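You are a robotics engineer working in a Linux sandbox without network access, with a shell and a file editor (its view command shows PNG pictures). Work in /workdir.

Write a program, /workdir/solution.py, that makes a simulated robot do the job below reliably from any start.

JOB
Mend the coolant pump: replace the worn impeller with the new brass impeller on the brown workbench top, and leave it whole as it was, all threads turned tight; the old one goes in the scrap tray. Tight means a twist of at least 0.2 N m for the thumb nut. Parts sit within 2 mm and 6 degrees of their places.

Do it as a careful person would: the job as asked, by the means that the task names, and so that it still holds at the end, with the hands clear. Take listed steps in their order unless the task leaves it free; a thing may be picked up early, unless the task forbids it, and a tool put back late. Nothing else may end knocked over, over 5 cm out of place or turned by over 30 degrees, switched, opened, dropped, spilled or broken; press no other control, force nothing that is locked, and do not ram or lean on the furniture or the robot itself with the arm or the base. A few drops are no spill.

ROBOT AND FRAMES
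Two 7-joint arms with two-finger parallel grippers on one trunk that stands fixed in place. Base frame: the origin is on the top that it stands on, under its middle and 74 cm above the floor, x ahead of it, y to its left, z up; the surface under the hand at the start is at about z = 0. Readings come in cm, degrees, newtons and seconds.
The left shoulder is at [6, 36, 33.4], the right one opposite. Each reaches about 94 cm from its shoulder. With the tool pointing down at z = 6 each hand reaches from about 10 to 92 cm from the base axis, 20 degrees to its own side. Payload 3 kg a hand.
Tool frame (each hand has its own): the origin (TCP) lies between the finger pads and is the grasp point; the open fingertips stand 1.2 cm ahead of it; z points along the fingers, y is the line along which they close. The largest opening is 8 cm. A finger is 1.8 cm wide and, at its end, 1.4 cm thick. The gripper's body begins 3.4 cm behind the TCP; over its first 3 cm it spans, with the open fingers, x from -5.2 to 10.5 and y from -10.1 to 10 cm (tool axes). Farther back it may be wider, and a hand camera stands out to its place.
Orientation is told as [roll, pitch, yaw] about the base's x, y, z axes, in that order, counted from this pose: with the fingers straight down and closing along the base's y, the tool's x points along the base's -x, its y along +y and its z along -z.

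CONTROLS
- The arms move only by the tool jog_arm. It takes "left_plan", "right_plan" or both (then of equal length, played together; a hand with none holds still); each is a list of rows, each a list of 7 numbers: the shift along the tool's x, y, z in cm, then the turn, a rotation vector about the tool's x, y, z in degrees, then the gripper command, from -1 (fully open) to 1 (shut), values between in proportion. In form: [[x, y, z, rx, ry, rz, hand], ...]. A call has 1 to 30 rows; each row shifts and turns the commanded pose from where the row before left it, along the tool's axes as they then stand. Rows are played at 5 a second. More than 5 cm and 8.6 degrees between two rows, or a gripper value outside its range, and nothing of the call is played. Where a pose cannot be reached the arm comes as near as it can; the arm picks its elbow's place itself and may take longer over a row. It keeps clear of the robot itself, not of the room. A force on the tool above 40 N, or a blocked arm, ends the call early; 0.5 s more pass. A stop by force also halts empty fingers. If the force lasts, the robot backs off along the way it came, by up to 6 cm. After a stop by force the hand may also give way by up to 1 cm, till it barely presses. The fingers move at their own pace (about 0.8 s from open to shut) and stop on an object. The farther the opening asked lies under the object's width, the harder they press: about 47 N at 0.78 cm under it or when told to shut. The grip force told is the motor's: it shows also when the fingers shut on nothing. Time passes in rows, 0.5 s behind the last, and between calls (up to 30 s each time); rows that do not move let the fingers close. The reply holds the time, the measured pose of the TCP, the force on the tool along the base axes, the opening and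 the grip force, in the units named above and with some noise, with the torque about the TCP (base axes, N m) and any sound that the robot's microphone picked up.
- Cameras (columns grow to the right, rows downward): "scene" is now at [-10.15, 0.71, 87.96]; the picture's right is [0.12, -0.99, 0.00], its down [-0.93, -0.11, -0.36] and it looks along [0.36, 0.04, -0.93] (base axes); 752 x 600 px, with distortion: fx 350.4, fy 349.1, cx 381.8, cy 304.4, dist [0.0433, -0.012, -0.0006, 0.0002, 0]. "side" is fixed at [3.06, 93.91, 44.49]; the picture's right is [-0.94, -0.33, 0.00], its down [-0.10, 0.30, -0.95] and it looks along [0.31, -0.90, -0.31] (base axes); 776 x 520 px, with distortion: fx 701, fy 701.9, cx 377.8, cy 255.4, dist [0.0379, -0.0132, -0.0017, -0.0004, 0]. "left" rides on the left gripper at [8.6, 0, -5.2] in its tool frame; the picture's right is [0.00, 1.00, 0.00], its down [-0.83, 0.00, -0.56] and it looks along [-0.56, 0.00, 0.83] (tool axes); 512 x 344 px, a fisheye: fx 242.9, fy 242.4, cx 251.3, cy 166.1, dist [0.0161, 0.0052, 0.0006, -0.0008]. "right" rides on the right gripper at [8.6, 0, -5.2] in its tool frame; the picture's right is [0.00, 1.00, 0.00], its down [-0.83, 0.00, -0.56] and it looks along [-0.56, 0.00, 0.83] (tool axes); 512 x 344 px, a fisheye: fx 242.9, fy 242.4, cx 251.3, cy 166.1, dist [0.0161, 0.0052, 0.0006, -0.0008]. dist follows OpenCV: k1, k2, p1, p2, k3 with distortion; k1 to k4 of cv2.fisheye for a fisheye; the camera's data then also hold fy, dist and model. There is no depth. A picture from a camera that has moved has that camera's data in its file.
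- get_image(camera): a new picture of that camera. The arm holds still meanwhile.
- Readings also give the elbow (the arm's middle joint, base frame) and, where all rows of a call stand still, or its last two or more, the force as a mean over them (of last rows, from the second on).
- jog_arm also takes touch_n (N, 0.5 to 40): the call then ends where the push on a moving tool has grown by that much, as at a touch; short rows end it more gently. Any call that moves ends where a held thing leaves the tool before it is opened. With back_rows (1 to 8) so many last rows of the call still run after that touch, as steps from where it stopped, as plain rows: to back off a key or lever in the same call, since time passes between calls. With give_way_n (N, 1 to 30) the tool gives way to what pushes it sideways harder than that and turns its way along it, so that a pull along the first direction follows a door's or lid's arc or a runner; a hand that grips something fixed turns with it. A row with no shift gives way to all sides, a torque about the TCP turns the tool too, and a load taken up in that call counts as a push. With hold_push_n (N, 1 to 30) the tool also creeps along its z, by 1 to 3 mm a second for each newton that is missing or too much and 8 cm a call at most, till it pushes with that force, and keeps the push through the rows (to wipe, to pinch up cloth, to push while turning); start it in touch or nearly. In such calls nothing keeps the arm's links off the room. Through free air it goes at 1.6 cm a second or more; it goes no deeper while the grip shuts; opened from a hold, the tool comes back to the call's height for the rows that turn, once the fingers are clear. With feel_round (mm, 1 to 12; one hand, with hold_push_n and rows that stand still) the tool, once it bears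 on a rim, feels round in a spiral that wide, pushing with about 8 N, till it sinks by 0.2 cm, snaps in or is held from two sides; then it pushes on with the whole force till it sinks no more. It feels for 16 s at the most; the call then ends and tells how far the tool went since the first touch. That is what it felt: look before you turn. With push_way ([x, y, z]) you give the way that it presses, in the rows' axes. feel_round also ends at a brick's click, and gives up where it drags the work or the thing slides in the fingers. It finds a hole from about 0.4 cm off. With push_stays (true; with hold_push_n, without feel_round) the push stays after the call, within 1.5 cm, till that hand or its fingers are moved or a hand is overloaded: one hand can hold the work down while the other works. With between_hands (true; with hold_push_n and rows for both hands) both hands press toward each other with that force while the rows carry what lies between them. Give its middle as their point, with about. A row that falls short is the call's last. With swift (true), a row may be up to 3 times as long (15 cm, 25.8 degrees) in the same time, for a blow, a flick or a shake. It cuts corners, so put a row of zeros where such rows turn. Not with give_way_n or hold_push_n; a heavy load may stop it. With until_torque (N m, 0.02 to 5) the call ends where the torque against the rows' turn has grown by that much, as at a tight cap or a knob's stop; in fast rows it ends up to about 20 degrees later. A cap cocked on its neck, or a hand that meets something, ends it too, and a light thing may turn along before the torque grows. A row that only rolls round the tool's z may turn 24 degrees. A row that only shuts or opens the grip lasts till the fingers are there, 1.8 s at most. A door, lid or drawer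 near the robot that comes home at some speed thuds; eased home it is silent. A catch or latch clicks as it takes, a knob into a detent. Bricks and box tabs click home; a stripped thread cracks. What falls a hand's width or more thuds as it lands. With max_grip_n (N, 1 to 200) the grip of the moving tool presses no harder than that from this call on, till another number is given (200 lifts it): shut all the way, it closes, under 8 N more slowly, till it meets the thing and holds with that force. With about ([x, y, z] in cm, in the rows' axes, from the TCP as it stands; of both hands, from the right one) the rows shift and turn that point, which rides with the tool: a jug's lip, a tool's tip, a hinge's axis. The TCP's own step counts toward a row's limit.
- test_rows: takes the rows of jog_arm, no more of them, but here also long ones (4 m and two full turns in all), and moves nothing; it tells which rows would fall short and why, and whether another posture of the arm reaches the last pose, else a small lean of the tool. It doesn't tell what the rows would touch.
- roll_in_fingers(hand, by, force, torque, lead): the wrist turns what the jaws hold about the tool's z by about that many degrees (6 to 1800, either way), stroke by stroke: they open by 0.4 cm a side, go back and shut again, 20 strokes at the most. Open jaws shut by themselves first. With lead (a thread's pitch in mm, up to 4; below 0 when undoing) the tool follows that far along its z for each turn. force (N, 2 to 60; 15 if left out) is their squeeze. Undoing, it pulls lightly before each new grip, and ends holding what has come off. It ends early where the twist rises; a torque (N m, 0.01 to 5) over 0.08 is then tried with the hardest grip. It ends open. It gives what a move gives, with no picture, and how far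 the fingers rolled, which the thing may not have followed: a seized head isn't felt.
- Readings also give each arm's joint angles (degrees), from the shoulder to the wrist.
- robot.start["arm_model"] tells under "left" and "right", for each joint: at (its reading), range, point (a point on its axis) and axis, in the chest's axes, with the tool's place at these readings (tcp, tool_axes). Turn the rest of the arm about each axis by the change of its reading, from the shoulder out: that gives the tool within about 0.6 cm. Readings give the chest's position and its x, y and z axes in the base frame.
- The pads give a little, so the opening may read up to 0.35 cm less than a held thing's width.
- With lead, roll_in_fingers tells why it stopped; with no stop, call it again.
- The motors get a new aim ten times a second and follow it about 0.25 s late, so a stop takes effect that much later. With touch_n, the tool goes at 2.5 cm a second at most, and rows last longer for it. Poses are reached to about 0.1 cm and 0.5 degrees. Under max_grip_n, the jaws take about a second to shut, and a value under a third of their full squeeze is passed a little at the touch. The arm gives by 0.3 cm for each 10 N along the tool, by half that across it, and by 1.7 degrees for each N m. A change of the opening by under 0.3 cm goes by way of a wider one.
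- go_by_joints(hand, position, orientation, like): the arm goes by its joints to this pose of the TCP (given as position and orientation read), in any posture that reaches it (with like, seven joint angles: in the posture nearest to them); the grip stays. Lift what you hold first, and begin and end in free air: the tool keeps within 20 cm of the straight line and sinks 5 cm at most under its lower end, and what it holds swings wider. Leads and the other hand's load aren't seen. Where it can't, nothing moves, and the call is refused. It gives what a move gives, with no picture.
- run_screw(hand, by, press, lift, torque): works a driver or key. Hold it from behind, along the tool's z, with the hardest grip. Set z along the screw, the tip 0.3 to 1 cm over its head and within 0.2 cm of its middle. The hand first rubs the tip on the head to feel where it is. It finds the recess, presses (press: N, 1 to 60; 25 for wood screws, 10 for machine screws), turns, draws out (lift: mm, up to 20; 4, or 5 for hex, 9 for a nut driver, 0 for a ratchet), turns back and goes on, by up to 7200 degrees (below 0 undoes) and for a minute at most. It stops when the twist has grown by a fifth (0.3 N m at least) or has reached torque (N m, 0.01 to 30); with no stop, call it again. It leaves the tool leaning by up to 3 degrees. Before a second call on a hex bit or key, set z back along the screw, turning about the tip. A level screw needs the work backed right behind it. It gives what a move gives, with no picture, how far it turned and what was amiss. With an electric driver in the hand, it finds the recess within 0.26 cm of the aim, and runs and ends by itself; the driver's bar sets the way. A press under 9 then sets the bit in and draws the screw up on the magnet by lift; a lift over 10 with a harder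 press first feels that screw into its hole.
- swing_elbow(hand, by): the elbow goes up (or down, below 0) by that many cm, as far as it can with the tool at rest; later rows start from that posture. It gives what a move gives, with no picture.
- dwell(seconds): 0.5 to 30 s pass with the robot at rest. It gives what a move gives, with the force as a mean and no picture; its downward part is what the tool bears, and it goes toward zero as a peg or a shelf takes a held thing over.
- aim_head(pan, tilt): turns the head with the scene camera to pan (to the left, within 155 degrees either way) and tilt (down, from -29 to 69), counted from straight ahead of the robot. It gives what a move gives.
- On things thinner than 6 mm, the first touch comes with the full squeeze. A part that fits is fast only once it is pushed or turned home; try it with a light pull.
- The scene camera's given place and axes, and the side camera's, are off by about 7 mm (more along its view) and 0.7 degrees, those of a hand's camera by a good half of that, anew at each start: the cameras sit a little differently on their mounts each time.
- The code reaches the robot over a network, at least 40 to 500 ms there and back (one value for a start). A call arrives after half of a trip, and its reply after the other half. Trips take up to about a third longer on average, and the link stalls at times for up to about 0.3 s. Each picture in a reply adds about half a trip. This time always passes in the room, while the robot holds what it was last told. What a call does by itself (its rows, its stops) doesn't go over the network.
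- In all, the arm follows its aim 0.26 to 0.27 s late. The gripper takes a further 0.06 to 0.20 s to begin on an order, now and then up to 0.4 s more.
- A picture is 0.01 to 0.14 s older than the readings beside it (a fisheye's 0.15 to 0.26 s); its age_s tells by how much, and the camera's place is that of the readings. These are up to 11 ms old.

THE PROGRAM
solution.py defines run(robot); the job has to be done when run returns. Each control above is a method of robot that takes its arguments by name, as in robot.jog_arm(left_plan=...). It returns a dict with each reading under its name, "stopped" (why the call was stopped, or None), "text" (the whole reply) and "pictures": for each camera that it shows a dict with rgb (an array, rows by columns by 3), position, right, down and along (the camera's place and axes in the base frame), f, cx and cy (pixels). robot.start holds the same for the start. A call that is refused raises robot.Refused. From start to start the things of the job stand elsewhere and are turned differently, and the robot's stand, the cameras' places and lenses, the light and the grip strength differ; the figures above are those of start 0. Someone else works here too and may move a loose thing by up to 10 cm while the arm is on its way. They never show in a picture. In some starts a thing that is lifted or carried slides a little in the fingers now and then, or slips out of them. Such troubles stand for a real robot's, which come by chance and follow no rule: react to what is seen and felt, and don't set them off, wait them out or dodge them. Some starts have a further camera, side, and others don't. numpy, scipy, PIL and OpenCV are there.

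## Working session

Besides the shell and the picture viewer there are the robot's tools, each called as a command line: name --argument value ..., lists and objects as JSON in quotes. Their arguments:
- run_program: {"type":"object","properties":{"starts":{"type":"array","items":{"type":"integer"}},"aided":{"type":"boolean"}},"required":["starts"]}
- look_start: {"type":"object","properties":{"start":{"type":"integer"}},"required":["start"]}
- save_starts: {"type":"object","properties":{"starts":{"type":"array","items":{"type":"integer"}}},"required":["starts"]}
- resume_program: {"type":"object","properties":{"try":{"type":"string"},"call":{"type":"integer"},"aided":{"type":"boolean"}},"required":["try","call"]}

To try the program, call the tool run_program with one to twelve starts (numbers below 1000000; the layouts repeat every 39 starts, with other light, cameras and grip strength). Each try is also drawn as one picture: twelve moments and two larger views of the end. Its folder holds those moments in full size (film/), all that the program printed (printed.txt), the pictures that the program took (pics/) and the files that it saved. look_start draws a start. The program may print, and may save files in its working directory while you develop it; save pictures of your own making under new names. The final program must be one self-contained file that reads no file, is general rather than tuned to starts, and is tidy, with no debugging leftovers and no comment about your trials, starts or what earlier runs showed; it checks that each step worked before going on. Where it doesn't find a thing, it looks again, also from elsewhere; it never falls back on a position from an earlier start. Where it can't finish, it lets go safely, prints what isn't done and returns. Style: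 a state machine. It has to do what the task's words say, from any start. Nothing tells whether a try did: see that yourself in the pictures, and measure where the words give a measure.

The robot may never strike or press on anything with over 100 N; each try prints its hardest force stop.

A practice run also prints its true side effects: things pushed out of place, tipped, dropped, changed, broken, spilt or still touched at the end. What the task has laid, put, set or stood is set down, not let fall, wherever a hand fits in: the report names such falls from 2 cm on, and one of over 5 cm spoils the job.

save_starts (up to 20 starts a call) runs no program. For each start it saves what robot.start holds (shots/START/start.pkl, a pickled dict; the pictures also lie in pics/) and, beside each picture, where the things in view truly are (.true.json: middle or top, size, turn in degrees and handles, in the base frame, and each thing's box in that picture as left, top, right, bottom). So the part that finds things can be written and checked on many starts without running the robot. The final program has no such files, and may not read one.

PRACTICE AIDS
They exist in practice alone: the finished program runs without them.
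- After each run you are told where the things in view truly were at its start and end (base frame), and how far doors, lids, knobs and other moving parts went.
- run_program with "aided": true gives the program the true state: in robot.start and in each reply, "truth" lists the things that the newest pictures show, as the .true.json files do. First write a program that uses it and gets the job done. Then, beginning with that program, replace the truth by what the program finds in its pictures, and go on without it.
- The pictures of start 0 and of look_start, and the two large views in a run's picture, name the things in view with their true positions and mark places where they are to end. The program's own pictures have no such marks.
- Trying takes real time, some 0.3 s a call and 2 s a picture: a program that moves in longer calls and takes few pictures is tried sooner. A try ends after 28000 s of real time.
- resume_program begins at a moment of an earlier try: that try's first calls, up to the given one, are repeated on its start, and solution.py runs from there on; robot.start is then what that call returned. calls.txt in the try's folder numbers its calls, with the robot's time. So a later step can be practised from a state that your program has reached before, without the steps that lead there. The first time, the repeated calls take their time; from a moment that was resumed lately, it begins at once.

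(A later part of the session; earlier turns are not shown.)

```bash
cd /workdir && wc -l src/*.py && cat src/d_job.py
```

```text
  531 src/a_vision.py
   99 src/b_bench.py
  312 src/c_arm.py
  877 src/d_job.py
  170 src/z_dev.py
 1989 total
from c_arm import *
#---


# The job

class Place(Enum):
    PUMP = auto()
    HAND = auto()
    BENCH = auto()
    TRAY = auto()
    LOST = auto()


class State(Enum):
    SURVEY = auto()         # find the pump, and choose the arm that works on it
    MEASURE = auto()        # measure the pump with the hand's camera
    MAP = auto()            # find the new impeller, the tray and free room
    CHOOSE = auto()         # decide on the next step from where the parts are
    UNSCREW = auto()
    INSPECT = auto()        # tell whether an uncovered impeller is the worn one
    LIFT_OFF = auto()
    PARK = auto()
    SCRAP = auto()
    PICK = auto()
    FIT = auto()
    RUN_DOWN = auto()
    TIGHTEN = auto()
    SEARCH = auto()         # look for a part that has fallen or isn't where it was
    RETRIEVE = auto()       # take it up as it lies
    HAND_OVER = auto()      # turn it over by giving it to the other hand
    STAND_UP = auto()       # set it down as upright as can be
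    FINISH = auto()
    GIVE_UP = auto()
    DONE = auto()


@dataclass(eq=False)
class Part:
    kind: Kind
    seat: np.ndarray = None     # the TCP's pose while it is held in its place on the pump
    place: Place = Place.PUMP
    xy: np.ndarray = None       # where it was last seen or put
    yaw: float = 0.0            # the yaw that grips it there as it has to be held
    spot: tuple = None          # where it is to be parked
    lie: np.ndarray = None      # once it was lost: its middle, its axis and the line through its lugs
    hold: np.ndarray = None     # the same in the axes of the hand that holds it
    squint: tuple = (0, 0)      # how far ahead and aside of the spot where it was put the camera sees it
    sag: float = 0.0            # by how much it last touched down too early
    inspected: bool = False
    regrip: bool = False        # it has to be set down and taken anew before it is fitted
    misses: int = 0             # tries to pick it up since it was last held
    yaws: list = None           # of a nut: the range in which the hand can turn it
    turns: float = 0.0          # of a nut: how far it stands above tight

    @property
    def site(self):
        """Where it stands, the height of its foot, and its yaw."""
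        on_pump = self.place is Place.PUMP
        return (self.seat[:2], self.seat[2] - self.kind.grip, self.seat[3]) if on_pump else (self.xy, 0.0, self.yaw)

    def under(self, pose):
        """How it lies if it is gripped as usual in an upright pose."""
        return np.array([pose[:3] - [0, 0, self.kind.perch], [0, 0, 1], at_height(heading(pose[3]), 0)])

    def resting(self, xy, floor, yaw, lean=0.0):
        """The pose in which it rests on a floor at xy while it is held."""
        middle, axis, _ = out_of_tool(upright((0, 0), 0, yaw, lean), self.hold)
        return upright(xy - middle[:2], floor + self.kind.depth(axis[2]) - middle[2], yaw, lean)

    def lies_in_seat(self):
        """Whether it has fallen back into its place on the pump, or a nut onto the start of its thread."""
        middle, axis, _ = self.lie
        above = THREAD_TOP - NUT_SEAT if self.kind is NUT else 0.0
        return axis[2] > 0.98 and length(middle - self.under(self.seat)[0] - [0, 0, above]) < 0.5

    def passes(self, hold):
        """Whether it is upside down in a hold, with room for the other hand's fingers."""
        return hold[1, 2] > 0.94 and (self.kind is not COVER or abs(hold[2, 0]) < 0.8)


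def detour(rise):
    """How much remains to be done for a part that is set down with its axis rising by that share."""
    tilt = np.degrees(np.arccos(np.clip(rise, -1, 1)))
    return np.minimum(tilt / 40, 1.8 + (180 - tilt) / 60)


class Job:
    def __init__(self, robot):
        self.robot = robot
        self.arm, self.other = Arm(robot, 'left'), Arm(robot, 'right')
        self.worker = self.helper = self.scrapper = None
        self.pump = self.pump_yaw = self.port = self.bench = self.tray = None
        self.stack, self.nuts = [], []
        self.part = self.worn = self.new = None
        self.refused = []
        self.tight = False
        self.troubles, self.visits = [], Counter()

    def run(self):
        state = State.SURVEY
        while state is not State.DONE:
            state = self.step(state)

    def step(self, state):
        """Do one state and tell the next. A state that keeps failing or coming back ends the job."""
        key = state, self.part
        self.visits[key] += state is not State.CHOOSE
        if state is not State.GIVE_UP and (self.visits[key] > 12 or self.troubles.count(key) > 4 or len(self.troubles) > 25):
            return State.GIVE_UP
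        try:
            return getattr(self, state.name.lower())()
        except (Trouble, ValueError, self.robot.Refused) as trouble:
            print(f'{state.name.lower()}: {trouble}')
            self.troubles.append(key)
            if isinstance(trouble, Lost) and self.part and not self.arm.holding:
                self.part.place, self.part.xy = Place.LOST, (self.part.xy + self.arm.pose[:2]) / 2
            if isinstance(trouble, Slid) and self.held:
                self.part.regrip = True
                self.part.hold[0, 2] += 1.0
            if state is State.GIVE_UP:
                return State.DONE
            return State.CHOOSE if self.bench else state

    @property
    def parts(self):
        return list(dict.fromkeys(part for part in self.stack + self.nuts + [self.worn, self.new] if part))

    @property
    def held(self):
        return self.part is not None and self.part.place is Place.HAND

    def standing(self):
        """The parts whose places are known, but for the one that is being worked on."""
        return [part for part in self.parts if part.place is Place.PUMP or part.place is Place.TRAY] + self.lying()

    def lying(self):
        """The parts on the bench, but for the one that is being worked on."""
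        return [part for part in self.parts if part.place is Place.BENCH and part is not self.part and part.xy is not None]

    def scene(self, pan):
        """A picture of the head's camera; once the pump is measured, its plate corrects the camera's place."""
        self.robot.aim_head(pan=pan, tilt=65)
        view = View(self.robot.get_image(camera='scene')['pictures']['scene'])
        if self.stack:
            grid = Grid(self.pump, 17, 0.25)
            outer, plate, inner = (1.0 * in_box(grid.offsets(13), self.pump_yaw, PLATE, extra) for extra in (1, 0, -1))
            edge = grid.match(view.shows('bench', grid.xy, 0.4), outer - 2 * plate + inner)
            view.origin[:2] -= grid.best(edge * grid.within(self.pump, 4))[0] - self.pump
        return view

    def tries(self, state):
        return self.troubles.count((state, self.part))

    def use(self, arm):
        """Let an arm take over from the other."""
        if arm is not self.arm:
            self.arm.swing_round(self.arm.rest)
            self.arm, self.other = arm, self.arm
            arm.swing_round(arm.hub)

    # Getting to know the bench

    def survey(self):
        tries = self.tries(State.SURVEY)
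        for arm in (self.arm, self.other):
            arm.move(arm.home + [0, 0, 3 * tries, 0, 0, 0])
        self.pump = spot_pump(self.scene((0, -30, 30)[tries % 3]), Grid((30, 0), 60, 0.5))
        if self.pump is None:
            raise Trouble('the pump is not to be seen')
        self.other, self.arm = sorted((self.arm, self.other), key=lambda arm: length(self.pump - arm.base))
        arm, other = self.worker, self.helper = self.arm, self.other
        arm.hub = self.pump - 6 * heading(arm.azimuth(self.pump))
        self.scrapper = arm
        other.rest = other.base + 52 * heading(-140 * other.sign)
        other.swing_round(other.rest)
        return State.MEASURE

    def measure(self):
        arm, tries = self.arm, self.tries(State.MEASURE)
        arm.swing_to(arm.hub)
        views = [arm.look_from(self.pump, 27 + tries, arm.easy_yaw(self.pump) + 25 * arm.sign * tries)]
        found = nut_pair(views[0], self.pump)
        if found is None:
            raise Trouble('the thumb nuts are not to be seen')
        xy, yaw = found[0], arm.easy_yaw(found[0]) + wrap(found[1] - arm.easy_yaw(found[0]), 180)
        for turn, ahead, aside in ((-50, 0, 5), (0, 2, -6), (70, -2, 5)):
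            turn, aside = yaw + arm.sign * turn, arm.sign * aside
            views.append(arm.look_from(xy + ahead * heading(turn) + aside * heading(turn + 90), 17 + tries, turn))
        self.pump, self.pump_yaw, mount, agreement = adjust(views, xy, yaw)
        if agreement < 0.57:
            raise Trouble('the views of the pump do not agree')
        arm.mount = mount
        sides = self.pump + PORT * heading(self.pump_yaw + np.array([-90, 90]))
        self.port = max(sides, key=lambda side: sum(view.shows('brass', Grid(side, 1, 0.1).xy, 1.3).sum() for view in views))
        askew = self.pump_yaw + 35 * arm.sign       # lets the hand's body pass between the studs
        self.stack = [Part(kind, upright(self.pump, foot + kind.grip, self.pump_yaw if kind is COVER else askew),
                           xy=self.pump) for kind, foot in STACK]
        studs = self.pump + STUD * heading(self.pump_yaw + np.array([0, 180]))
        self.nuts = [Part(NUT, upright(xy, NUT_SEAT + NUT.grip, askew), xy=xy) for xy in studs]
        self.new = Part(IMPELLER, place=Place.BENCH)
        return State.MAP

    def overview(self, tries=0):
        """Take the hand out of the head's view, and look at the bench; each try looks from elsewhere."""
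        arm = self.arm
        pan, way = ((0, 1.0), (-20, 0.5), (20, 0.0))[tries % 3]
        xy = arm.hub + way * (arm.home[:2] - arm.hub)
        arm.swing_to(xy)
        view = self.scene(float(bearing(self.pump)) / 2 + pan)
        arm.swing_to(arm.hub)
        return view

    def draw_map(self, view):
        loose = [(part.kind, part.xy) for part in self.parts if part.place is Place.BENCH]
        self.bench = Bench(view, self.pump, self.pump_yaw, self.tray, loose)
        xy = self.free_places(shared=True)
        room = self.bench.grid.gap(self.bench.tall, [(0, 0, 0)], xy)
        self.helper.hub = xy[np.argmax(np.minimum(room, 14) + 0.3 * np.minimum(length(xy - self.helper.base), 42))]
        for part in self.parts:
            part.spot = None

    def open_way(self, xy):
        """Whether the hand gets from the pump to a place without rising over something."""
        return self.bench.grid.gap(self.bench.unknown, [(0, 0, 4)], np.linspace(self.pump + 0 * xy, xy, 15)).min(0) > 0

    def free_places(self, shared):
        """Places round the pump that are easy to get to, for the worker or for both arms."""
        xy = Grid(self.pump.round(), 40, 1.5).xy.reshape(-1, 2)
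        xy = xy[self.worker.spans(xy) & (xy[:, 0] > 9) & self.open_way(xy)]
        return xy[self.helper.spans(xy) & (length(xy - self.worker.rest) > 22)] if shared else xy

    def find_tray(self):
        """Look round from over the hub for the scrap tray."""
        arm = self.arm
        for turn in (-30, 45, -120, 120):
            view = arm.look_from(arm.hub, LOOKOUT, arm.easy_yaw(arm.hub) + turn * arm.sign)
            tray = spot_tray(view, Grid(self.pump, 50, 0.4))
            if tray:
                return tray
        raise Trouble('the scrap tray is not to be seen')

    def map(self):
        view = self.overview(self.tries(State.MAP))
        self.tray = self.find_tray()
        grid = Grid(self.pump, 55, 0.5)
        allowed = grid.within(self.pump, ROAM) & ~in_box(grid.xy - self.pump, self.pump_yaw, PLATE)
        for xy in spot_parts(view, grid, IMPELLER, allowed):
            if self.look_for(self.new, xy, LOOKOUT, 6):
                self.draw_map(view)
                return State.CHOOSE
        raise Trouble('the new impeller is not to be seen')

    def look_for(self, part, near, z, reach, yaw=None):
        """Look from above near for a part on the bench, and note its place and turn."""
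        arm = self.arm
        view = arm.look_from(near, z, arm.safe_yaw(near) if yaw is None else yaw)
        taken = [other.xy for other in self.lying()]
        xy = locate(view, part.kind, near, reach, taken=taken)
        if xy is None or in_box(xy - self.pump, self.pump_yaw, PLATE):
            return False
        if part.kind is COVER:
            xy, yaw = lug_line(view, xy, 0.0)
            part.yaw += wrap(yaw - part.yaw, 180)
        elif part.kind is IMPELLER:
            yaw = bore_yaw(view, xy, 0.0) + self.stack[0].seat[3] - self.pump_yaw
            part.yaw += wrap(yaw - part.yaw, 60)
        part.xy = xy - (arm.squint + part.squint) @ arm.level_axes
        return True

    # Deciding

    def choose(self):
        if not self.held:
            self.arm.let_go()
        if self.part and self.part.place is Place.LOST:
            return State.SEARCH
        if self.tight and self.worn.place is Place.TRAY:
            return State.FINISH
        if not self.held:
            self.use(self.picker)
        if self.worn is None:
            at_hand = [part for place in (Place.PUMP, Place.HAND) for part in self.stack + self.nuts if part.place is place]
            return self.bring(at_hand[-1], State.PARK)
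        waits = self.worn.place is Place.BENCH and self.picker is not self.scrapper
        if self.worn.place is not Place.TRAY and not waits:
            return self.bring(self.worn, State.SCRAP if self.arm is self.scrapper else State.PARK)
        for self.part in self.stack + self.nuts:
            if self.part.place is not Place.PUMP:
                return self.bring(self.part, State.FIT)
            if self.part.turns > 1:
                return State.RUN_DOWN
        self.part = None
        return State.TIGHTEN

    @property
    def picker(self):
        """The arm that takes up the next part. One that only brings the worn impeller to the tray comes last."""
        return self.scrapper if self.tight else self.worker

    def bring(self, part, goal):
        """The next state on a part's way to the state that puts it away."""
        self.part = part
        if part.place is Place.BENCH:
            return State.PICK
        if part.place is Place.HAND and part.regrip and goal is not State.SCRAP:
            return State.HAND_OVER if part.passes(part.hold) else State.STAND_UP
        if part.place is Place.HAND:
            return goal
        if part.kind is IMPELLER and not part.inspected:
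            return State.INSPECT
        return State.UNSCREW if part.kind is NUT else State.LIFT_OFF

    # Taking apart

    def take(self, lie):
        """Note that the hand holds the part; the fingers have drawn it to their middle."""
        part = self.part
        part.place, part.hold, part.misses = Place.HAND, into_tool(self.arm.pose, lie), 0
        part.hold[0, 1], part.squint = 0.0, (0, 0)

    def surround(self, goal, opening, top):
< truncated lines 329-610 >
            for nut in self.nuts:
                self.turn_until(nut, torque, step, most)
        for nut in self.nuts:
            if self.turn_until(nut, PROOF, 2, 200) > 14:
                raise Trouble('a thumb nut still turned')
            arm.rise(1.8)
            arm.open(1.0)
            arm.lower(upright(nut.seat[:2], NUT_SEAT + NUT.height + 0.7, arm.pose[3]), 0.12)
            height = arm.pose[2] - 1.2 - NUT.height - NUT_SEAT
            arm.rise(1.0)
            if abs(height) > 0.2:
                raise Trouble(f'a thumb nut stands {height:.1f} cm too high')
        self.tight = True
        return State.CHOOSE

    # Getting a lost part back

    def lookouts(self):
        """Places from which to look for the lost part, the likeliest first."""
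        part, tries = self.part, self.tries(State.SEARCH)
        yield part.xy + 5 * min(tries, 1) * heading(120 * tries)
        self.use(self.worker)
        grid = Grid(self.pump, 55, 0.5)
        allowed = grid.within(self.pump, 45) & ~in_box(grid.xy - self.pump, self.pump_yaw, PLATE)
        yield from spot_parts(self.overview(tries), grid, part.kind, allowed & self.vacant(at_height(grid.xy, 1.0), 2.5))
        ring = self.pump + 22 * heading(np.arange(0, 360, 90) + 45 * tries)
        yield from sorted(ring, key=lambda xy: length(xy - part.xy))

    @property
    def summit(self):
        """The height at which the next part comes to rest on the pump."""
        feet = [foot for part, (_, foot) in zip(self.stack, STACK) if part.place is not Place.PUMP]
        return min(feet, default=NUT_SEAT)

    def vacant(self, points, apart=1.3):
        """Whether the middle of the lost part can be at these points: on the bench or the pump, and in no other thing.

        It is looked for on top of its twin only once a search has failed, as the twin is easily taken for it.
        The helper's camera is less exact, so it only looks where the worker doesn't get to.
        """
        kind, xy, z = self.part.kind, points[..., :2], points[..., 2]
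        distance, ground = length(xy - self.pump), self.bench.grid.read(self.bench.heights, xy)
        lowest = np.select([distance < 2, distance < 3.5], [self.summit, HOUSING_TOP], 0.0) + kind.height / 2 - 0.3
        free = (z > lowest) & (z > ground - 2.5) & ((z < 4.2) | (distance < 8))
        free &= (length(points - at_height(self.port, 1.3)) > 2.1) & (length(xy) > POST[-1][0]) & (distance < ROAM + 10)
        for part in self.standing():
            place, foot, _ = part.site
            offset = points - at_height(place, foot + part.kind.height / 2)
            on_twin = part.kind is kind and part.place is Place.BENCH and self.tries(State.SEARCH)
            if part.kind.tubes == kind.tubes and (kind is NUT or part.place is not Place.PUMP) and not on_twin:
                free &= (length(offset[..., :2]) > kind.radius + 0.8) | (abs(offset[..., 2]) > 3.5)
            if part.place is not Place.PUMP:
                free &= length(offset) > apart
        return free if self.arm is self.worker else free & ~self.worker.spans(xy, REACH[1])

    def views_round(self, xy, z):
        """Views of a place from three sides."""
        xy = self.pump + min(length(xy - self.pump), ROAM) * unit(xy - self.pump)
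        self.use(self.worker if length(xy - self.worker.base) < REACH[1] + 10 else self.helper)
        easy = self.arm.easy_yaw(xy)
        yaw = np.clip(self.arm.safe_yaw(xy), easy - 35, easy + 35)
        return [self.arm.look_from(xy, z, yaw + turn) for turn in (-80, 0, 80)]

    def sighting(self, views, near):
        """How much speaks for the lost part near a point, and how it lies there.

        On top of the pump it shows less well, and away from the pump there is little to mistake for it.
        """
        kind, slack = self.part.kind, 0.5 * (self.arm is self.helper)
        views = [view for view in views if view.covers(near[:2], near[2], 0.03)] or views
        by_pump = in_box(near[:2] - self.pump, self.pump_yaw, PLATE, kind.radius)
        floors = (0, PLATE_TOP, HOUSING_TOP, self.summit, THREAD_TOP) if by_pump else (TRAY_FLOOR * self.in_tray(near[:2]),)
        middle, axis, score = fit_pose(views, kind, near, self.vacant, floors, slack)
        score += 0.25 * (middle[2] > 4) + 0.15 * (kind is NUT and not by_pump) - 0.5 * slack
        return score, np.array([middle, axis, lug_way(views, middle, axis)])

    def sightings(self):
        """Look from one lookout after the other, and check the likeliest sightings from close by."""
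        for near in self.lookouts():
            with suppress(Trouble):
                views = self.views_round(near, LOOKOUT)
                found = [self.sighting(views, point) for point in spot_strays(views, self.part.kind, near, self.vacant, 5)]
                for score, lie in sorted(found, key=lambda sighting: -sighting[0])[:3]:
                    if score > FAINT:
                        z = max(CARRY + 1, lie[0, 2] + 9) if self.open_way(lie[0, :2]) else LOOKOUT
                        with suppress(Trouble):
                            score, lie = self.sighting(self.views_round(lie[0, :2], z), lie[0])
                        yield score, lie

    def in_tray(self, xy):
        return in_box(xy - self.tray[0], self.tray[1], TRAY, -1.5)

    def search(self):
        part, best = self.part, FAINT
        for score, lie in self.sightings():
            if score > best:
                best, part.lie = score, lie
            if best > SURE:
                break
        if best == FAINT:
            raise Trouble(f'the {part.kind.name} is not to be seen')
        middle, axis, lugs = part.lie
        part.xy = middle[:2]
        if part.kind is COVER:
            part.yaw = bearing(lugs)
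        if part is self.worn and self.in_tray(part.xy):
            part.place = Place.TRAY
            return State.CHOOSE
        if part.seat is not None and part.misses < 2 and part.lies_in_seat():
            part.misses += 1
            if part.kind is not NUT:
                return State.LIFT_OFF
            part.place, part.turns = Place.PUMP, LOOSE
            return State.CHOOSE
        stands = axis[2] > 0.99 and middle[2] < part.kind.height / 2 + 0.3 and self.grip_yaws(part)[1].any()
        if not (stands and part.misses < 3 and self.picker.spans(part.xy, REACH[1]) and self.open_way(part.xy)):
            return State.RETRIEVE
        part.place = Place.BENCH
        for other in self.parts:
            other.spot = None
        return State.CHOOSE

    def relief(self, margin):
        """The heights of everything but the part that is being worked on."""
        grid = Grid(self.pump, 55, 0.2)
        tray = grid.xy - self.tray[0], self.tray[1], TRAY
        shapes = [(in_box(*tray), TRAY_FLOOR), (in_box(*tray) & ~in_box(*tray, -0.6), TRAY_RIM),
                  (in_box(grid.xy - self.pump, self.pump_yaw, PLATE), PLATE_TOP),
                  (grid.paint(HOUSING, self.pump, self.pump_yaw), HOUSING_TOP),
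                  (grid.within(self.port, 1.0), 2.0), (grid.within(self.pump, 0.55), SHAFT_TOP)]
        shapes += [(grid.within(nut.seat[:2], 0.3), STUD_TOP) for nut in self.nuts]
        shapes += [(grid.within((0, 0), radius), top) for radius, top in POST]
        for part in self.standing():
            xy, foot, yaw = part.site
            shapes += [(grid.paint(body(part.kind), xy, yaw), foot + 1.3)]
            shapes += [(grid.within(xy, outer), foot + top) for _, outer, _, top in part.kind.tubes]
        return Relief(grid, self.bench, shapes, margin)

    def grips(self, arm):
        """The ways for an arm to grip the lost part clear of everything else, the best first: pose, width and opening."""
        part, kind, options = self.part, self.part.kind, []
        middle, axis, _ = part.lie
        for margin, play, cramp in ((0.7, 2.2, 0.0), (0.3, 1.2, 0.5)):
            relief = self.relief(margin)
            for yaw, lean in product(self.pump_yaw + np.arange(-355, 360, 10), LEANS):
                pose = upright(middle[:2], middle[2], yaw, lean)
                axes, hold = tool_axes(pose), into_tool(pose, part.lie)
                usual = hold[1, 2] < -0.5
                pinch = kind.grip - 0.5 + 0.6 * abs(hold[1, 0]) if usual else np.mean(kind.tubes[0][2:])
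                width = kind.width if usual else 2 * kind.radius
                pose[:3] += (pinch - kind.height / 2) * axis - 0.5 * axes[:, 2]
                if not (arm.suits(pose[:2], yaw, lean) and self.open_to(pose[:2], yaw, arm)):
                    continue
                lack = max(0.0, 0.15 - pose[2] - relief.clearance(hand_points(width + play) @ axes.T, pose[:2]))
                if lack < 0.65 and (kind is not COVER or abs(hold[2, 1]) < 0.8):
                    work = 0.9 if part.passes(hold) else detour(heading(LEANS - 90) @ hold[1, ::2]).min()
                    cost = work + cramp + lack + 4 * abs(hold[1, 1]) + arm.strain(pose[:2], yaw, lean)
                    options.append((cost, pose + [0, 0, lack, 0, 0, 0], width, width + play))
        return [grip for _, *grip in sorted(options, key=lambda option: option[0])[:60]]

    def retrieve(self):
        part, (middle, axis, _) = self.part, self.part.lie
        height = CARRY if self.open_way(part.xy) else LOOKOUT
        for arm in (self.worker, self.helper):
            for goal, width, opening in self.grips(arm):
                self.use(arm)
                if arm.pose[2] < height - 1:
                    arm.rise(height - arm.pose[2])
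                if arm.reach_first([goal]) is None:
                    continue
                self.refused.append((goal[:2], goal[3]))    # unless it works
                self.surround(goal, opening, middle[2] + part.kind.depth(-axis[2]))
                arm.close(width, tolerance=0.7)
                self.refused.pop()
                self.take(part.lie)
                part.regrip = True
                arm.lift(height)
                return State.CHOOSE
        raise Trouble(f'the {part.kind.name} lies where no hand can grip it')

    def hand_over(self):
        giver, taker, part = self.arm, self.other, self.part
        try:
            giver.swing_round(giver.hub)
            giver.hold_out(MEETING)
            lie, ahead = out_of_tool(giver.pose, part.hold), tool_axes(giver.pose)[:, 2]
            goal = lie[0] + part.kind.perch * ahead
            taker.swing_round(taker.ready)
            taker.hold_out(goal + 12 * ahead)
            taker.open(part.kind.width + 2.2)
            taker.settle(np.r_[goal + 12 * ahead, taker.pose[3:]])
            giver.jog([giver.row()])
            taker.jog([taker.row(rise=-1.5)] * 5)
            if taker.lower(np.r_[goal, taker.pose[3:]], 0.3) and length(taker.pose[:3] - goal) > 0.5:
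                raise Trouble(f'the fingers do not get round the {part.kind.name}')
            taker.close(part.kind.width, tolerance=0.5)
            giver.open(2 * part.kind.radius + 1.6)
            self.arm, self.other = taker, giver
            lie[1] = ahead
            self.take(lie)
            part.xy = self.arm.hub
        finally:
            if abs(self.other.pose[5]) > 45:
                self.other.jog([self.other.row(rise=1.0)] * 10)
            self.other.swing_round(self.other.ready)
            self.other.swing_round(self.other.rest)
            self.arm.swing_round(self.arm.hub)
        return State.CHOOSE

    def standing_poses(self):
        """Poses that set the held part down with room round it, the best first, and how far the hand stays clear in each."""
        arm, part, grid, options = self.arm, self.part, self.bench.grid, []
        relief, points, solid = self.relief(0.5), hand_points(arm.reading('finger_gap') + 1.4), self.solid(part)
        planned = np.any([solid] + [grid.paint(body(other.kind) + fingers(other.kind), *other.spot) for other in self.parts
                                    if other.spot and other.place is Place.PUMP and self.worn is None], 0)
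        places = self.free_places(shared=arm is self.helper or self.scrapper is self.helper and part is self.worn)
        remote = 0.01 * length(places - self.pump) - 0.1 * np.minimum(grid.gap(self.bench.tall, [(0, 0, 0)], places), 11)
        remote -= sum(0.2 * np.minimum(grid.gap(mask, [(0, 0, part.kind.radius)], places), 4) for mask in (solid, planned))
        best = np.argsort(remote)[:60]
        for yaw, lean in product(self.pump_yaw + np.arange(-360, 360, 15), LEANS):
            usable = best[arm.suits(places[best], yaw, lean) & self.open_to(places[best], yaw, arm)]
            xy, pose = places[usable], part.resting((0, 0), 0.0, yaw, lean)
            _, axis, lugs = out_of_tool(pose, part.hold)
            clear = relief.clearance(pose[:3] + points @ tool_axes(pose).T, xy) - 0.1
            room = grid.gap(solid, body(part.kind), xy, bearing(lugs))
            next_yaws = bearing(lugs) + part.kind.period * np.arange(-6, 7)
            next_grip = self.grip_room(part, self.bench.tall, solid, xy[:, None], next_yaws).max(1)
            cost = detour(axis[2]) + remote[usable] + arm.strain(xy, yaw, lean)
            cost -= np.minimum(clear, 0) + 0.5 * np.minimum(room, 2) + 0.6 * np.clip(next_grip, -1, 1.5)
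            options += [(cost[k], pose + np.r_[xy[k], max(0, -clear[k]), 0, 0, 0], np.clip(clear[k], 0, 0.8))
                        for k in np.argsort(cost)[:2] if clear[k] > -1.4 and room[k] > 0.2]
        return [option for _, *option in sorted(options, key=lambda option: option[0])[:60]]

    def stand_up(self):
        arm = self.arm
        for goal, give in self.standing_poses():
            if arm.reach_first([goal]) is not None:
                self.set_down(goal, give)
                arm.rise(3.0)
                if goal[4]:
                    arm.swing_round(arm.hub)
                return State.CHOOSE
        raise Trouble('there is no room on the bench')

    # Ending

    def finish(self):
        with suppress(Trouble, self.robot.Refused):
            self.arm.withdraw()
        print('The pump is mended, and the worn impeller lies in the scrap tray.')
        return State.DONE

    def give_up(self):
        arm = self.arm
        undone = [f'the {name} is not on the pump' for name in dict.fromkeys(
            part.kind.name for part in self.stack + self.nuts if part.place is not Place.PUMP)]
        if self.worn is None or self.worn.place is not Place.TRAY:
            undone.append('the worn impeller is not in the scrap tray')
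        if not self.tight:
            undone.append('the thumb nuts are not known to be tight')
        print(f'Not done: {"; ".join(undone)}.')
        if self.held:
            with suppress(Trouble, self.robot.Refused):
                self.stand_up()
        if self.held:
            arm.lower(np.r_[arm.pose[:2], 1.0, arm.pose[3:]], 0.2)
        arm.let_go()
        arm.rise(max(0.0, LOOKOUT - arm.pose[2]))
        return State.DONE


def run(robot):
    Job(robot).run()
```

```bash
cd /workdir && sed -n 325,612p src/d_job.py
```

```text
        arm.open(opening)
        arm.approach(goal, top + 1.6 - goal[2])
        if arm.lower(goal, 0.3) and arm.pose[2] > goal[2] + 0.25:
            raise Trouble(f'the fingers do not get round the {self.part.kind.name}')
        if arm.pose[2] < goal[2] - 0.08:
            arm.rise(goal[2] - arm.pose[2])

    def grasp(self, goal):
        """Grip an upright part as usual, with the TCP at goal."""
        kind = self.part.kind
        self.arm.travel(goal)
        self.surround(goal, kind.opening, goal[2] - kind.grip + kind.height)
        self.arm.close(kind.width)
        self.take(self.part.under(goal))
        self.part.regrip = False

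    def come_to(self, nut):
        """Bring the open fingers round a nut on its stud."""
        arm, xy = self.arm, nut.seat[:2]
        yaws = [np.clip(arm.pose[3], *nut.yaws)] if nut.yaws else arm.safe_yaw(xy) + np.array([0, -30, 30, -60, 60])
        goal = arm.travel(*(upright(xy, nut.seat[2] + PITCH * nut.turns, yaw) for yaw in yaws))
        nut.yaws = nut.yaws or arm.yaw_range(goal[2])
        arm.open(NUT_PLAY)
        arm.approach(goal, 1.5)
        if arm.lower(goal, 0.3):
            raise Trouble('the fingers do not get round the thumb nut')

    def stroke(self, nut, degrees, force, step=23.0, torque=None):
        """Take a new hold of a nut and turn it, below 0 to do it up. Whether it withstood the torque, and the turn."""
        arm = self.arm
        back = nut.yaws[0 if degrees > 0 else 1] - arm.pose[3]
        rise = nut.seat[2] + PITCH * nut.turns - arm.pose[2]
        arm.grip = arm.grip_for(NUT_PLAY)
        arm.close(NUT.width, force, before=[arm.row()] + arm.turns(back, rise=rise))
        start = arm.pose[3]
        degrees = np.clip(degrees, nut.yaws[0] - start, nut.yaws[1] - start)
        stopped = arm.jog(arm.turns(degrees, step, PITCH * degrees / 360), **({'until_torque': torque} if torque else {}))
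        nut.turns = max(0.0, nut.turns + (arm.pose[3] - start) / 360)
        return stopped, abs(arm.pose[3] - start)

    def unscrew(self):
        arm, nut = self.arm, self.part
        self.come_to(nut)
        while nut.turns < LOOSE + 4:
            self.stroke(nut, 360, 25)
            if nut.turns > LOOSE - 0.2 and not arm.is_fast():
                arm.jog([arm.row()], max_grip_n=FIRM)
                arm.rise(1.2)
                self.take(nut.under(arm.pose))
                nut.turns = 0.0
                return State.CHOOSE
        nut.turns = LOOSE - 1
        raise Trouble('the thumb nut does not come off')

    def inspect(self):
        part, arm = self.part, self.arm
        view = arm.look_from(self.pump + 4 * heading(part.seat[3]), CARRY, part.seat[3])
        foot = part.seat[2] - IMPELLER.grip
        disc = self.pump + np.linspace(1.1, 2.2, 12)[:, None, None] * heading(np.arange(0, 360, 5))
        part.inspected = True
        if view.shows('brass', disc, foot + 0.5).mean() < 0.45:
            part.kind, self.worn = WORN, part
            self.new.seat, self.new.inspected = part.seat, True
            self.stack[self.stack.index(part)] = self.new
        elif part is self.stack[0]:
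            part.inspected = False
            raise Trouble('neither impeller looks worn')
        return State.CHOOSE

    def lift_off(self):
        self.grasp(self.part.seat)
        self.arm.rise(max(2.0, (STUD_TOP if self.part.kind is COVER else SHAFT_TOP) + 2.2 - self.part.seat[2]))
        return State.CHOOSE

    def open_to(self, xy, yaws, arm=None):
        """Whether the hand may try a place with these yaws."""
        allowed = (arm or self.arm).winds_to(xy, yaws)
        for place, yaw in self.refused:
            allowed &= (length(xy - place) > 3) | (abs(wrap(yaws - yaw)) > 25)
        return allowed

    def plan_spots(self):
        """Find a spot for the held part that leaves room for all that may follow."""
        arm = self.arm
        waiting = [part for part in self.stack + self.nuts if part.place is Place.PUMP and self.worn is None]
        parts = sorted(set(waiting + [self.part]), key=lambda part: (-part.kind.height, self.parts.index(part)))
        xy = Grid(self.pump.round(), 36, 1.0).xy.reshape(-1, 2)
        xy = xy[arm.spans(xy) & (xy[:, 0] > 9) & (length(xy - self.pump) < 30)]
        yaws = self.pump_yaw + np.arange(-180, 181, 15)
        allowed = self.open_to(xy[:, None], yaws)
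        shared = allowed & self.helper.spans(xy)[:, None]
        lowest = self.worn or self.stack[0]
        lying = [(part.kind, part.xy, self.grip_yaws(part)[0][0]) for part in self.lying()]
        for parts in (parts, [self.part]):
            wishes = [(part.kind, shared if part is lowest else allowed) for part in parts]
            spots = self.bench.arrange(wishes, xy, yaws, lying)
            if spots:
                for part, spot in zip(parts, spots):
                    part.spot = spot
                return
        raise Trouble('there is no room on the bench')

    def set_down(self, goal, give=0.8):
        """Lower the held part to goal, or by give further if it doesn't rest yet, and let go.

        One that touches down early in two places has slid down in the fingers.
        """
        arm, part = self.arm, self.part
        early = arm.pose[2] - goal[2] if arm.lower(goal + [0, 0, 1.0, 0, 0, 0], 0.5) else 0.0
        if early and not (early < 2.5 and abs(early - part.sag) < 0.5):
            part.sag = early
            self.refused.append((goal[:2], goal[3]))
            raise Trouble(f'the {part.kind.name} does not come to rest where it should')
        if not early:
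            arm.lower(goal - [0, 0, give, 0, 0, 0], 0.2)
        part.xy, part.yaw = out_of_tool(arm.pose, part.hold)[0, :2], arm.pose[3]
        arm.let_go()
        part.place = Place.LOST     # until it is seen

    def park(self):
        arm, part = self.arm, self.part
        if self.troubles[-1:] == [(State.PARK, part)]:
            self.draw_map(self.overview())
        for _ in range(12):
            if part.spot is None:
                self.plan_spots()
            goal = arm.reach_first([part.resting(part.spot[0], 0.0, part.spot[1])])
            if goal is not None:
                break
            self.refused.append(part.spot)
            part.spot = None
        else:
            raise Trouble('no free spot is in reach')
        self.set_down(goal)
        put = part.xy
        if self.look_for(part, put, CARRY, 1.0, part.yaw) and length(part.xy - put) < 0.6:
            part.place, part.xy, part.squint = Place.BENCH, put, arm.level_axes @ (part.xy - put)
        return State.CHOOSE

    def tray_poses(self):
        """Poses that stand the worn impeller in the tray: first upright ones, then such that lean to reach it."""
        arm, (middle, tray_yaw) = self.arm, self.tray
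        distance, sides = length(middle - arm.base), heading(tray_yaw + np.array([0, 90]))
        nearer = (np.clip(distance, REACH[0] + 3, REACH[1] - 3) - distance) * heading(arm.azimuth(middle))
        away = -heading(bearing(arm.obstacle(middle)))
        play = np.maximum(np.array(TRAY) - 3.0 - arm.reading('finger_gap') / 2, 0)
        places = [middle + np.clip(sides @ shift, -play, play) @ sides for shift in (nearer, nearer / 3 + away)]
        yaws = arm.safe_yaw(middle) + np.array(sorted(range(-330, 331, 30), key=abs))
        return [self.worn.resting(xy, TRAY_FLOOR, yaw, lean)
                for lean in (0, 8, -8, 16, -16, 24) for xy in places for yaw in yaws[self.open_to(xy, yaws)]
                if arm.suits(xy, yaw, lean)
                and self.bench.grid.gap(self.bench.fixed, HAND, xy + 0.1 * lean * heading(yaw), yaw) > 0.3]

    def scrap(self):
        arm = self.arm
        leave_it = arm is self.worker and self.helper.spans(self.tray[0]) and not arm.spans(self.tray[0])
        goal = None if leave_it else arm.reach_first(self.tray_poses())
        if goal is None:
            if arm is self.helper:
                raise Trouble('neither arm reaches the scrap tray')
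            self.scrapper = self.helper
            return State.CHOOSE
        expected = self.tray[0]
        self.tray = spot_tray(arm.look(), Grid(expected, 22, 0.25)) or self.find_tray()
        if length(self.tray[0] - expected) > 1.0 or length(arm.pose[:2] - goal[:2]) > 1.5:
            raise Trouble('the scrap tray is not where it was')
        self.set_down(goal)
        arm.travel(goal)
        if locate(arm.look(), WORN, self.worn.xy, 2.0, TRAY_FLOOR) is not None:
            self.worn.place = Place.TRAY
        return State.CHOOSE

    # Putting together

    def solid(self, but):
        """Where the bench is taken up by anything but one part."""
        return np.any([self.bench.blocked] + [self.bench.grid.paint(body(part.kind), part.xy, part.yaw)
                                              for part in self.lying() if part is not but], 0)

    def grip_room(self, part, tall, solid, xy, yaws):
        """How much room the hand has to grip a part on the bench as usual."""
        grid = self.bench.grid
        room = np.minimum(grid.gap(tall, HAND, xy, yaws), grid.gap(solid, fingers(part.kind), xy, yaws))
        return np.where(self.picker.winds_to(xy, yaws), room, -np.inf)

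    def grip_yaws(self, part):
        """The yaws at which a part on the bench can be gripped, the best first, and whether the hand has room there.

        The robot keeps clear of its post by itself.
        """
        yaws = part.yaw + part.kind.period * np.arange(-12, 13)
        room, leeway = (self.grip_room(part, tall, self.solid(part), part.xy, yaws)
                        for tall in (self.bench.tall, self.bench.foreign))
        order = np.argsort(0.001 * abs(yaws - part.yaw) - np.minimum(room, 0.7))
        return yaws[order], leeway[order] > -0.5

    def pick(self):
        arm, part, expected = self.arm, self.part, self.part.xy
        part.place = Place.LOST     # until it is seen
        part.misses += 1
        yaws, roomy = self.grip_yaws(part)
        yaw = next((yaw for yaw in yaws[roomy][:8] if any(arm.routes(upright(part.xy, part.kind.grip, yaw)))), None)
        if yaw is None:
            raise Trouble(f'the {part.kind.name} cannot be gripped as usual')
        if not self.look_for(part, expected, CARRY, 3, yaw):
            raise Trouble(f'the {part.kind.name} is not where it was')
        if arm is self.helper and not arm.squint.any() and length(part.xy - expected) < 1.5:
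            arm.squint, part.xy = arm.level_axes @ (part.xy - expected), expected
        turn = wrap(part.yaw - yaw, part.kind.period)
        if length(part.xy - expected) > 1.5 or abs(turn) > 10:
            return State.PICK
        self.grasp(upright(part.xy, part.kind.grip, yaw + turn))
        return State.CHOOSE

    def fit(self):
        arm, part, kind = self.arm, self.part, self.part.kind
        seat = part.seat.copy()
        if kind is NUT:
            seat[2:4] = THREAD_TOP + NUT.grip, np.clip(arm.pose[3], *part.yaws)
        seat[:3] += part.under(seat)[0] - out_of_tool(seat, part.hold)[0]
        entry = {NUT: STUD_TOP, COVER: STUD_TOP, IMPELLER: SHAFT_TOP}.get(kind, seat[2] - kind.grip + 1.8)
        arm.travel(seat)
        part.regrip = True
        arm.approach(seat, entry + kind.grip + 0.6 - seat[2])
        arm.lower(seat - [0, 0, 0.2, 0, 0, 0], 0.25)
        play = 0.35 if kind is NUT else 0.2
        for turn in (0,) if kind is NUT else (0, 9, -18):
            if turn and arm.pose[2] > seat[2] + play:
                arm.press(12, turn if kind is not COVER else turn / 6)
            if not turn or arm.pose[2] > seat[2] + play:
                arm.press(int(4 + 4 * (arm.pose[2] - seat[2])))
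        if kind is NUT and arm.pose[2] > seat[2] + play:
            arm.feel_in()
        height = arm.pose[2] - seat[2]
        if abs(height) > play and not (kind is NUT and arm.is_fast()):
            arm.rise(2.0)
            raise Trouble(f'the {kind.name} stays {height:.1f} cm above its seat')
        if kind is IMPELLER:
            self.centre_on_shaft()
        if kind is CHAMBER and abs(seat[3] - arm.pose[3]) > 2:
            arm.jog(arm.turns(seat[3] - arm.pose[3], 2), until_torque=SNUG)
        arm.open(kind.opening - 0.4)
        part.place, part.regrip = Place.PUMP, False
        part.turns = LOOSE if kind is NUT else 0.0
        return State.CHOOSE

    def centre_on_shaft(self):
        """Turn the held impeller to the middle of the play that it has on the shaft."""
        arm, ends = self.arm, []
        for turn in (15, -24):
            arm.jog(arm.turns(turn, 1.5), until_torque=SNUG)
            ends.append(arm.pose[3])
        arm.jog(arm.turns(np.mean(ends) - arm.pose[3], 2))

    def run_down(self):
        """Screw a nut on until it is within a turn of the cover, so that the cover is drawn down evenly."""
        nut = self.part
        if length(self.arm.pose[:3] - nut.seat[:3]) > 1:
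            self.come_to(nut)
        while nut.turns > 1:
            self.stroke(nut, -360 * (nut.turns - 0.9), 10)
        self.arm.open(NUT_PLAY)
        return State.CHOOSE

    def turn_until(self, nut, torque, step, most):
        """Do a nut up until it withstands a torque; how far it turned."""
        self.come_to(nut)
        total = 0.0
        while total < most:
            stopped, turned = self.stroke(nut, -30 * step, FIRM, step, torque)
            total += turned
            if stopped:
                self.arm.open(NUT_PLAY)
                return total
        self.arm.open(NUT_PLAY)
        raise Trouble('the thumb nut does not get tight')

    def tighten(self):
        arm = self.arm
        for torque, step, most in ((0.08, 5, 1100), (TIGHTEN, 2, 400)):
            for nut in self.nuts:
                self.turn_until(nut, torque, step, most)
        for nut in self.nuts:
            if self.turn_until(nut, PROOF, 2, 200) > 14:
                raise Trouble('a thumb nut still turned')
            arm.rise(1.8)
            arm.open(1.0)
            arm.lower(upright(nut.seat[:2], NUT_SEAT + NUT.height + 0.7, arm.pose[3]), 0.12)
```

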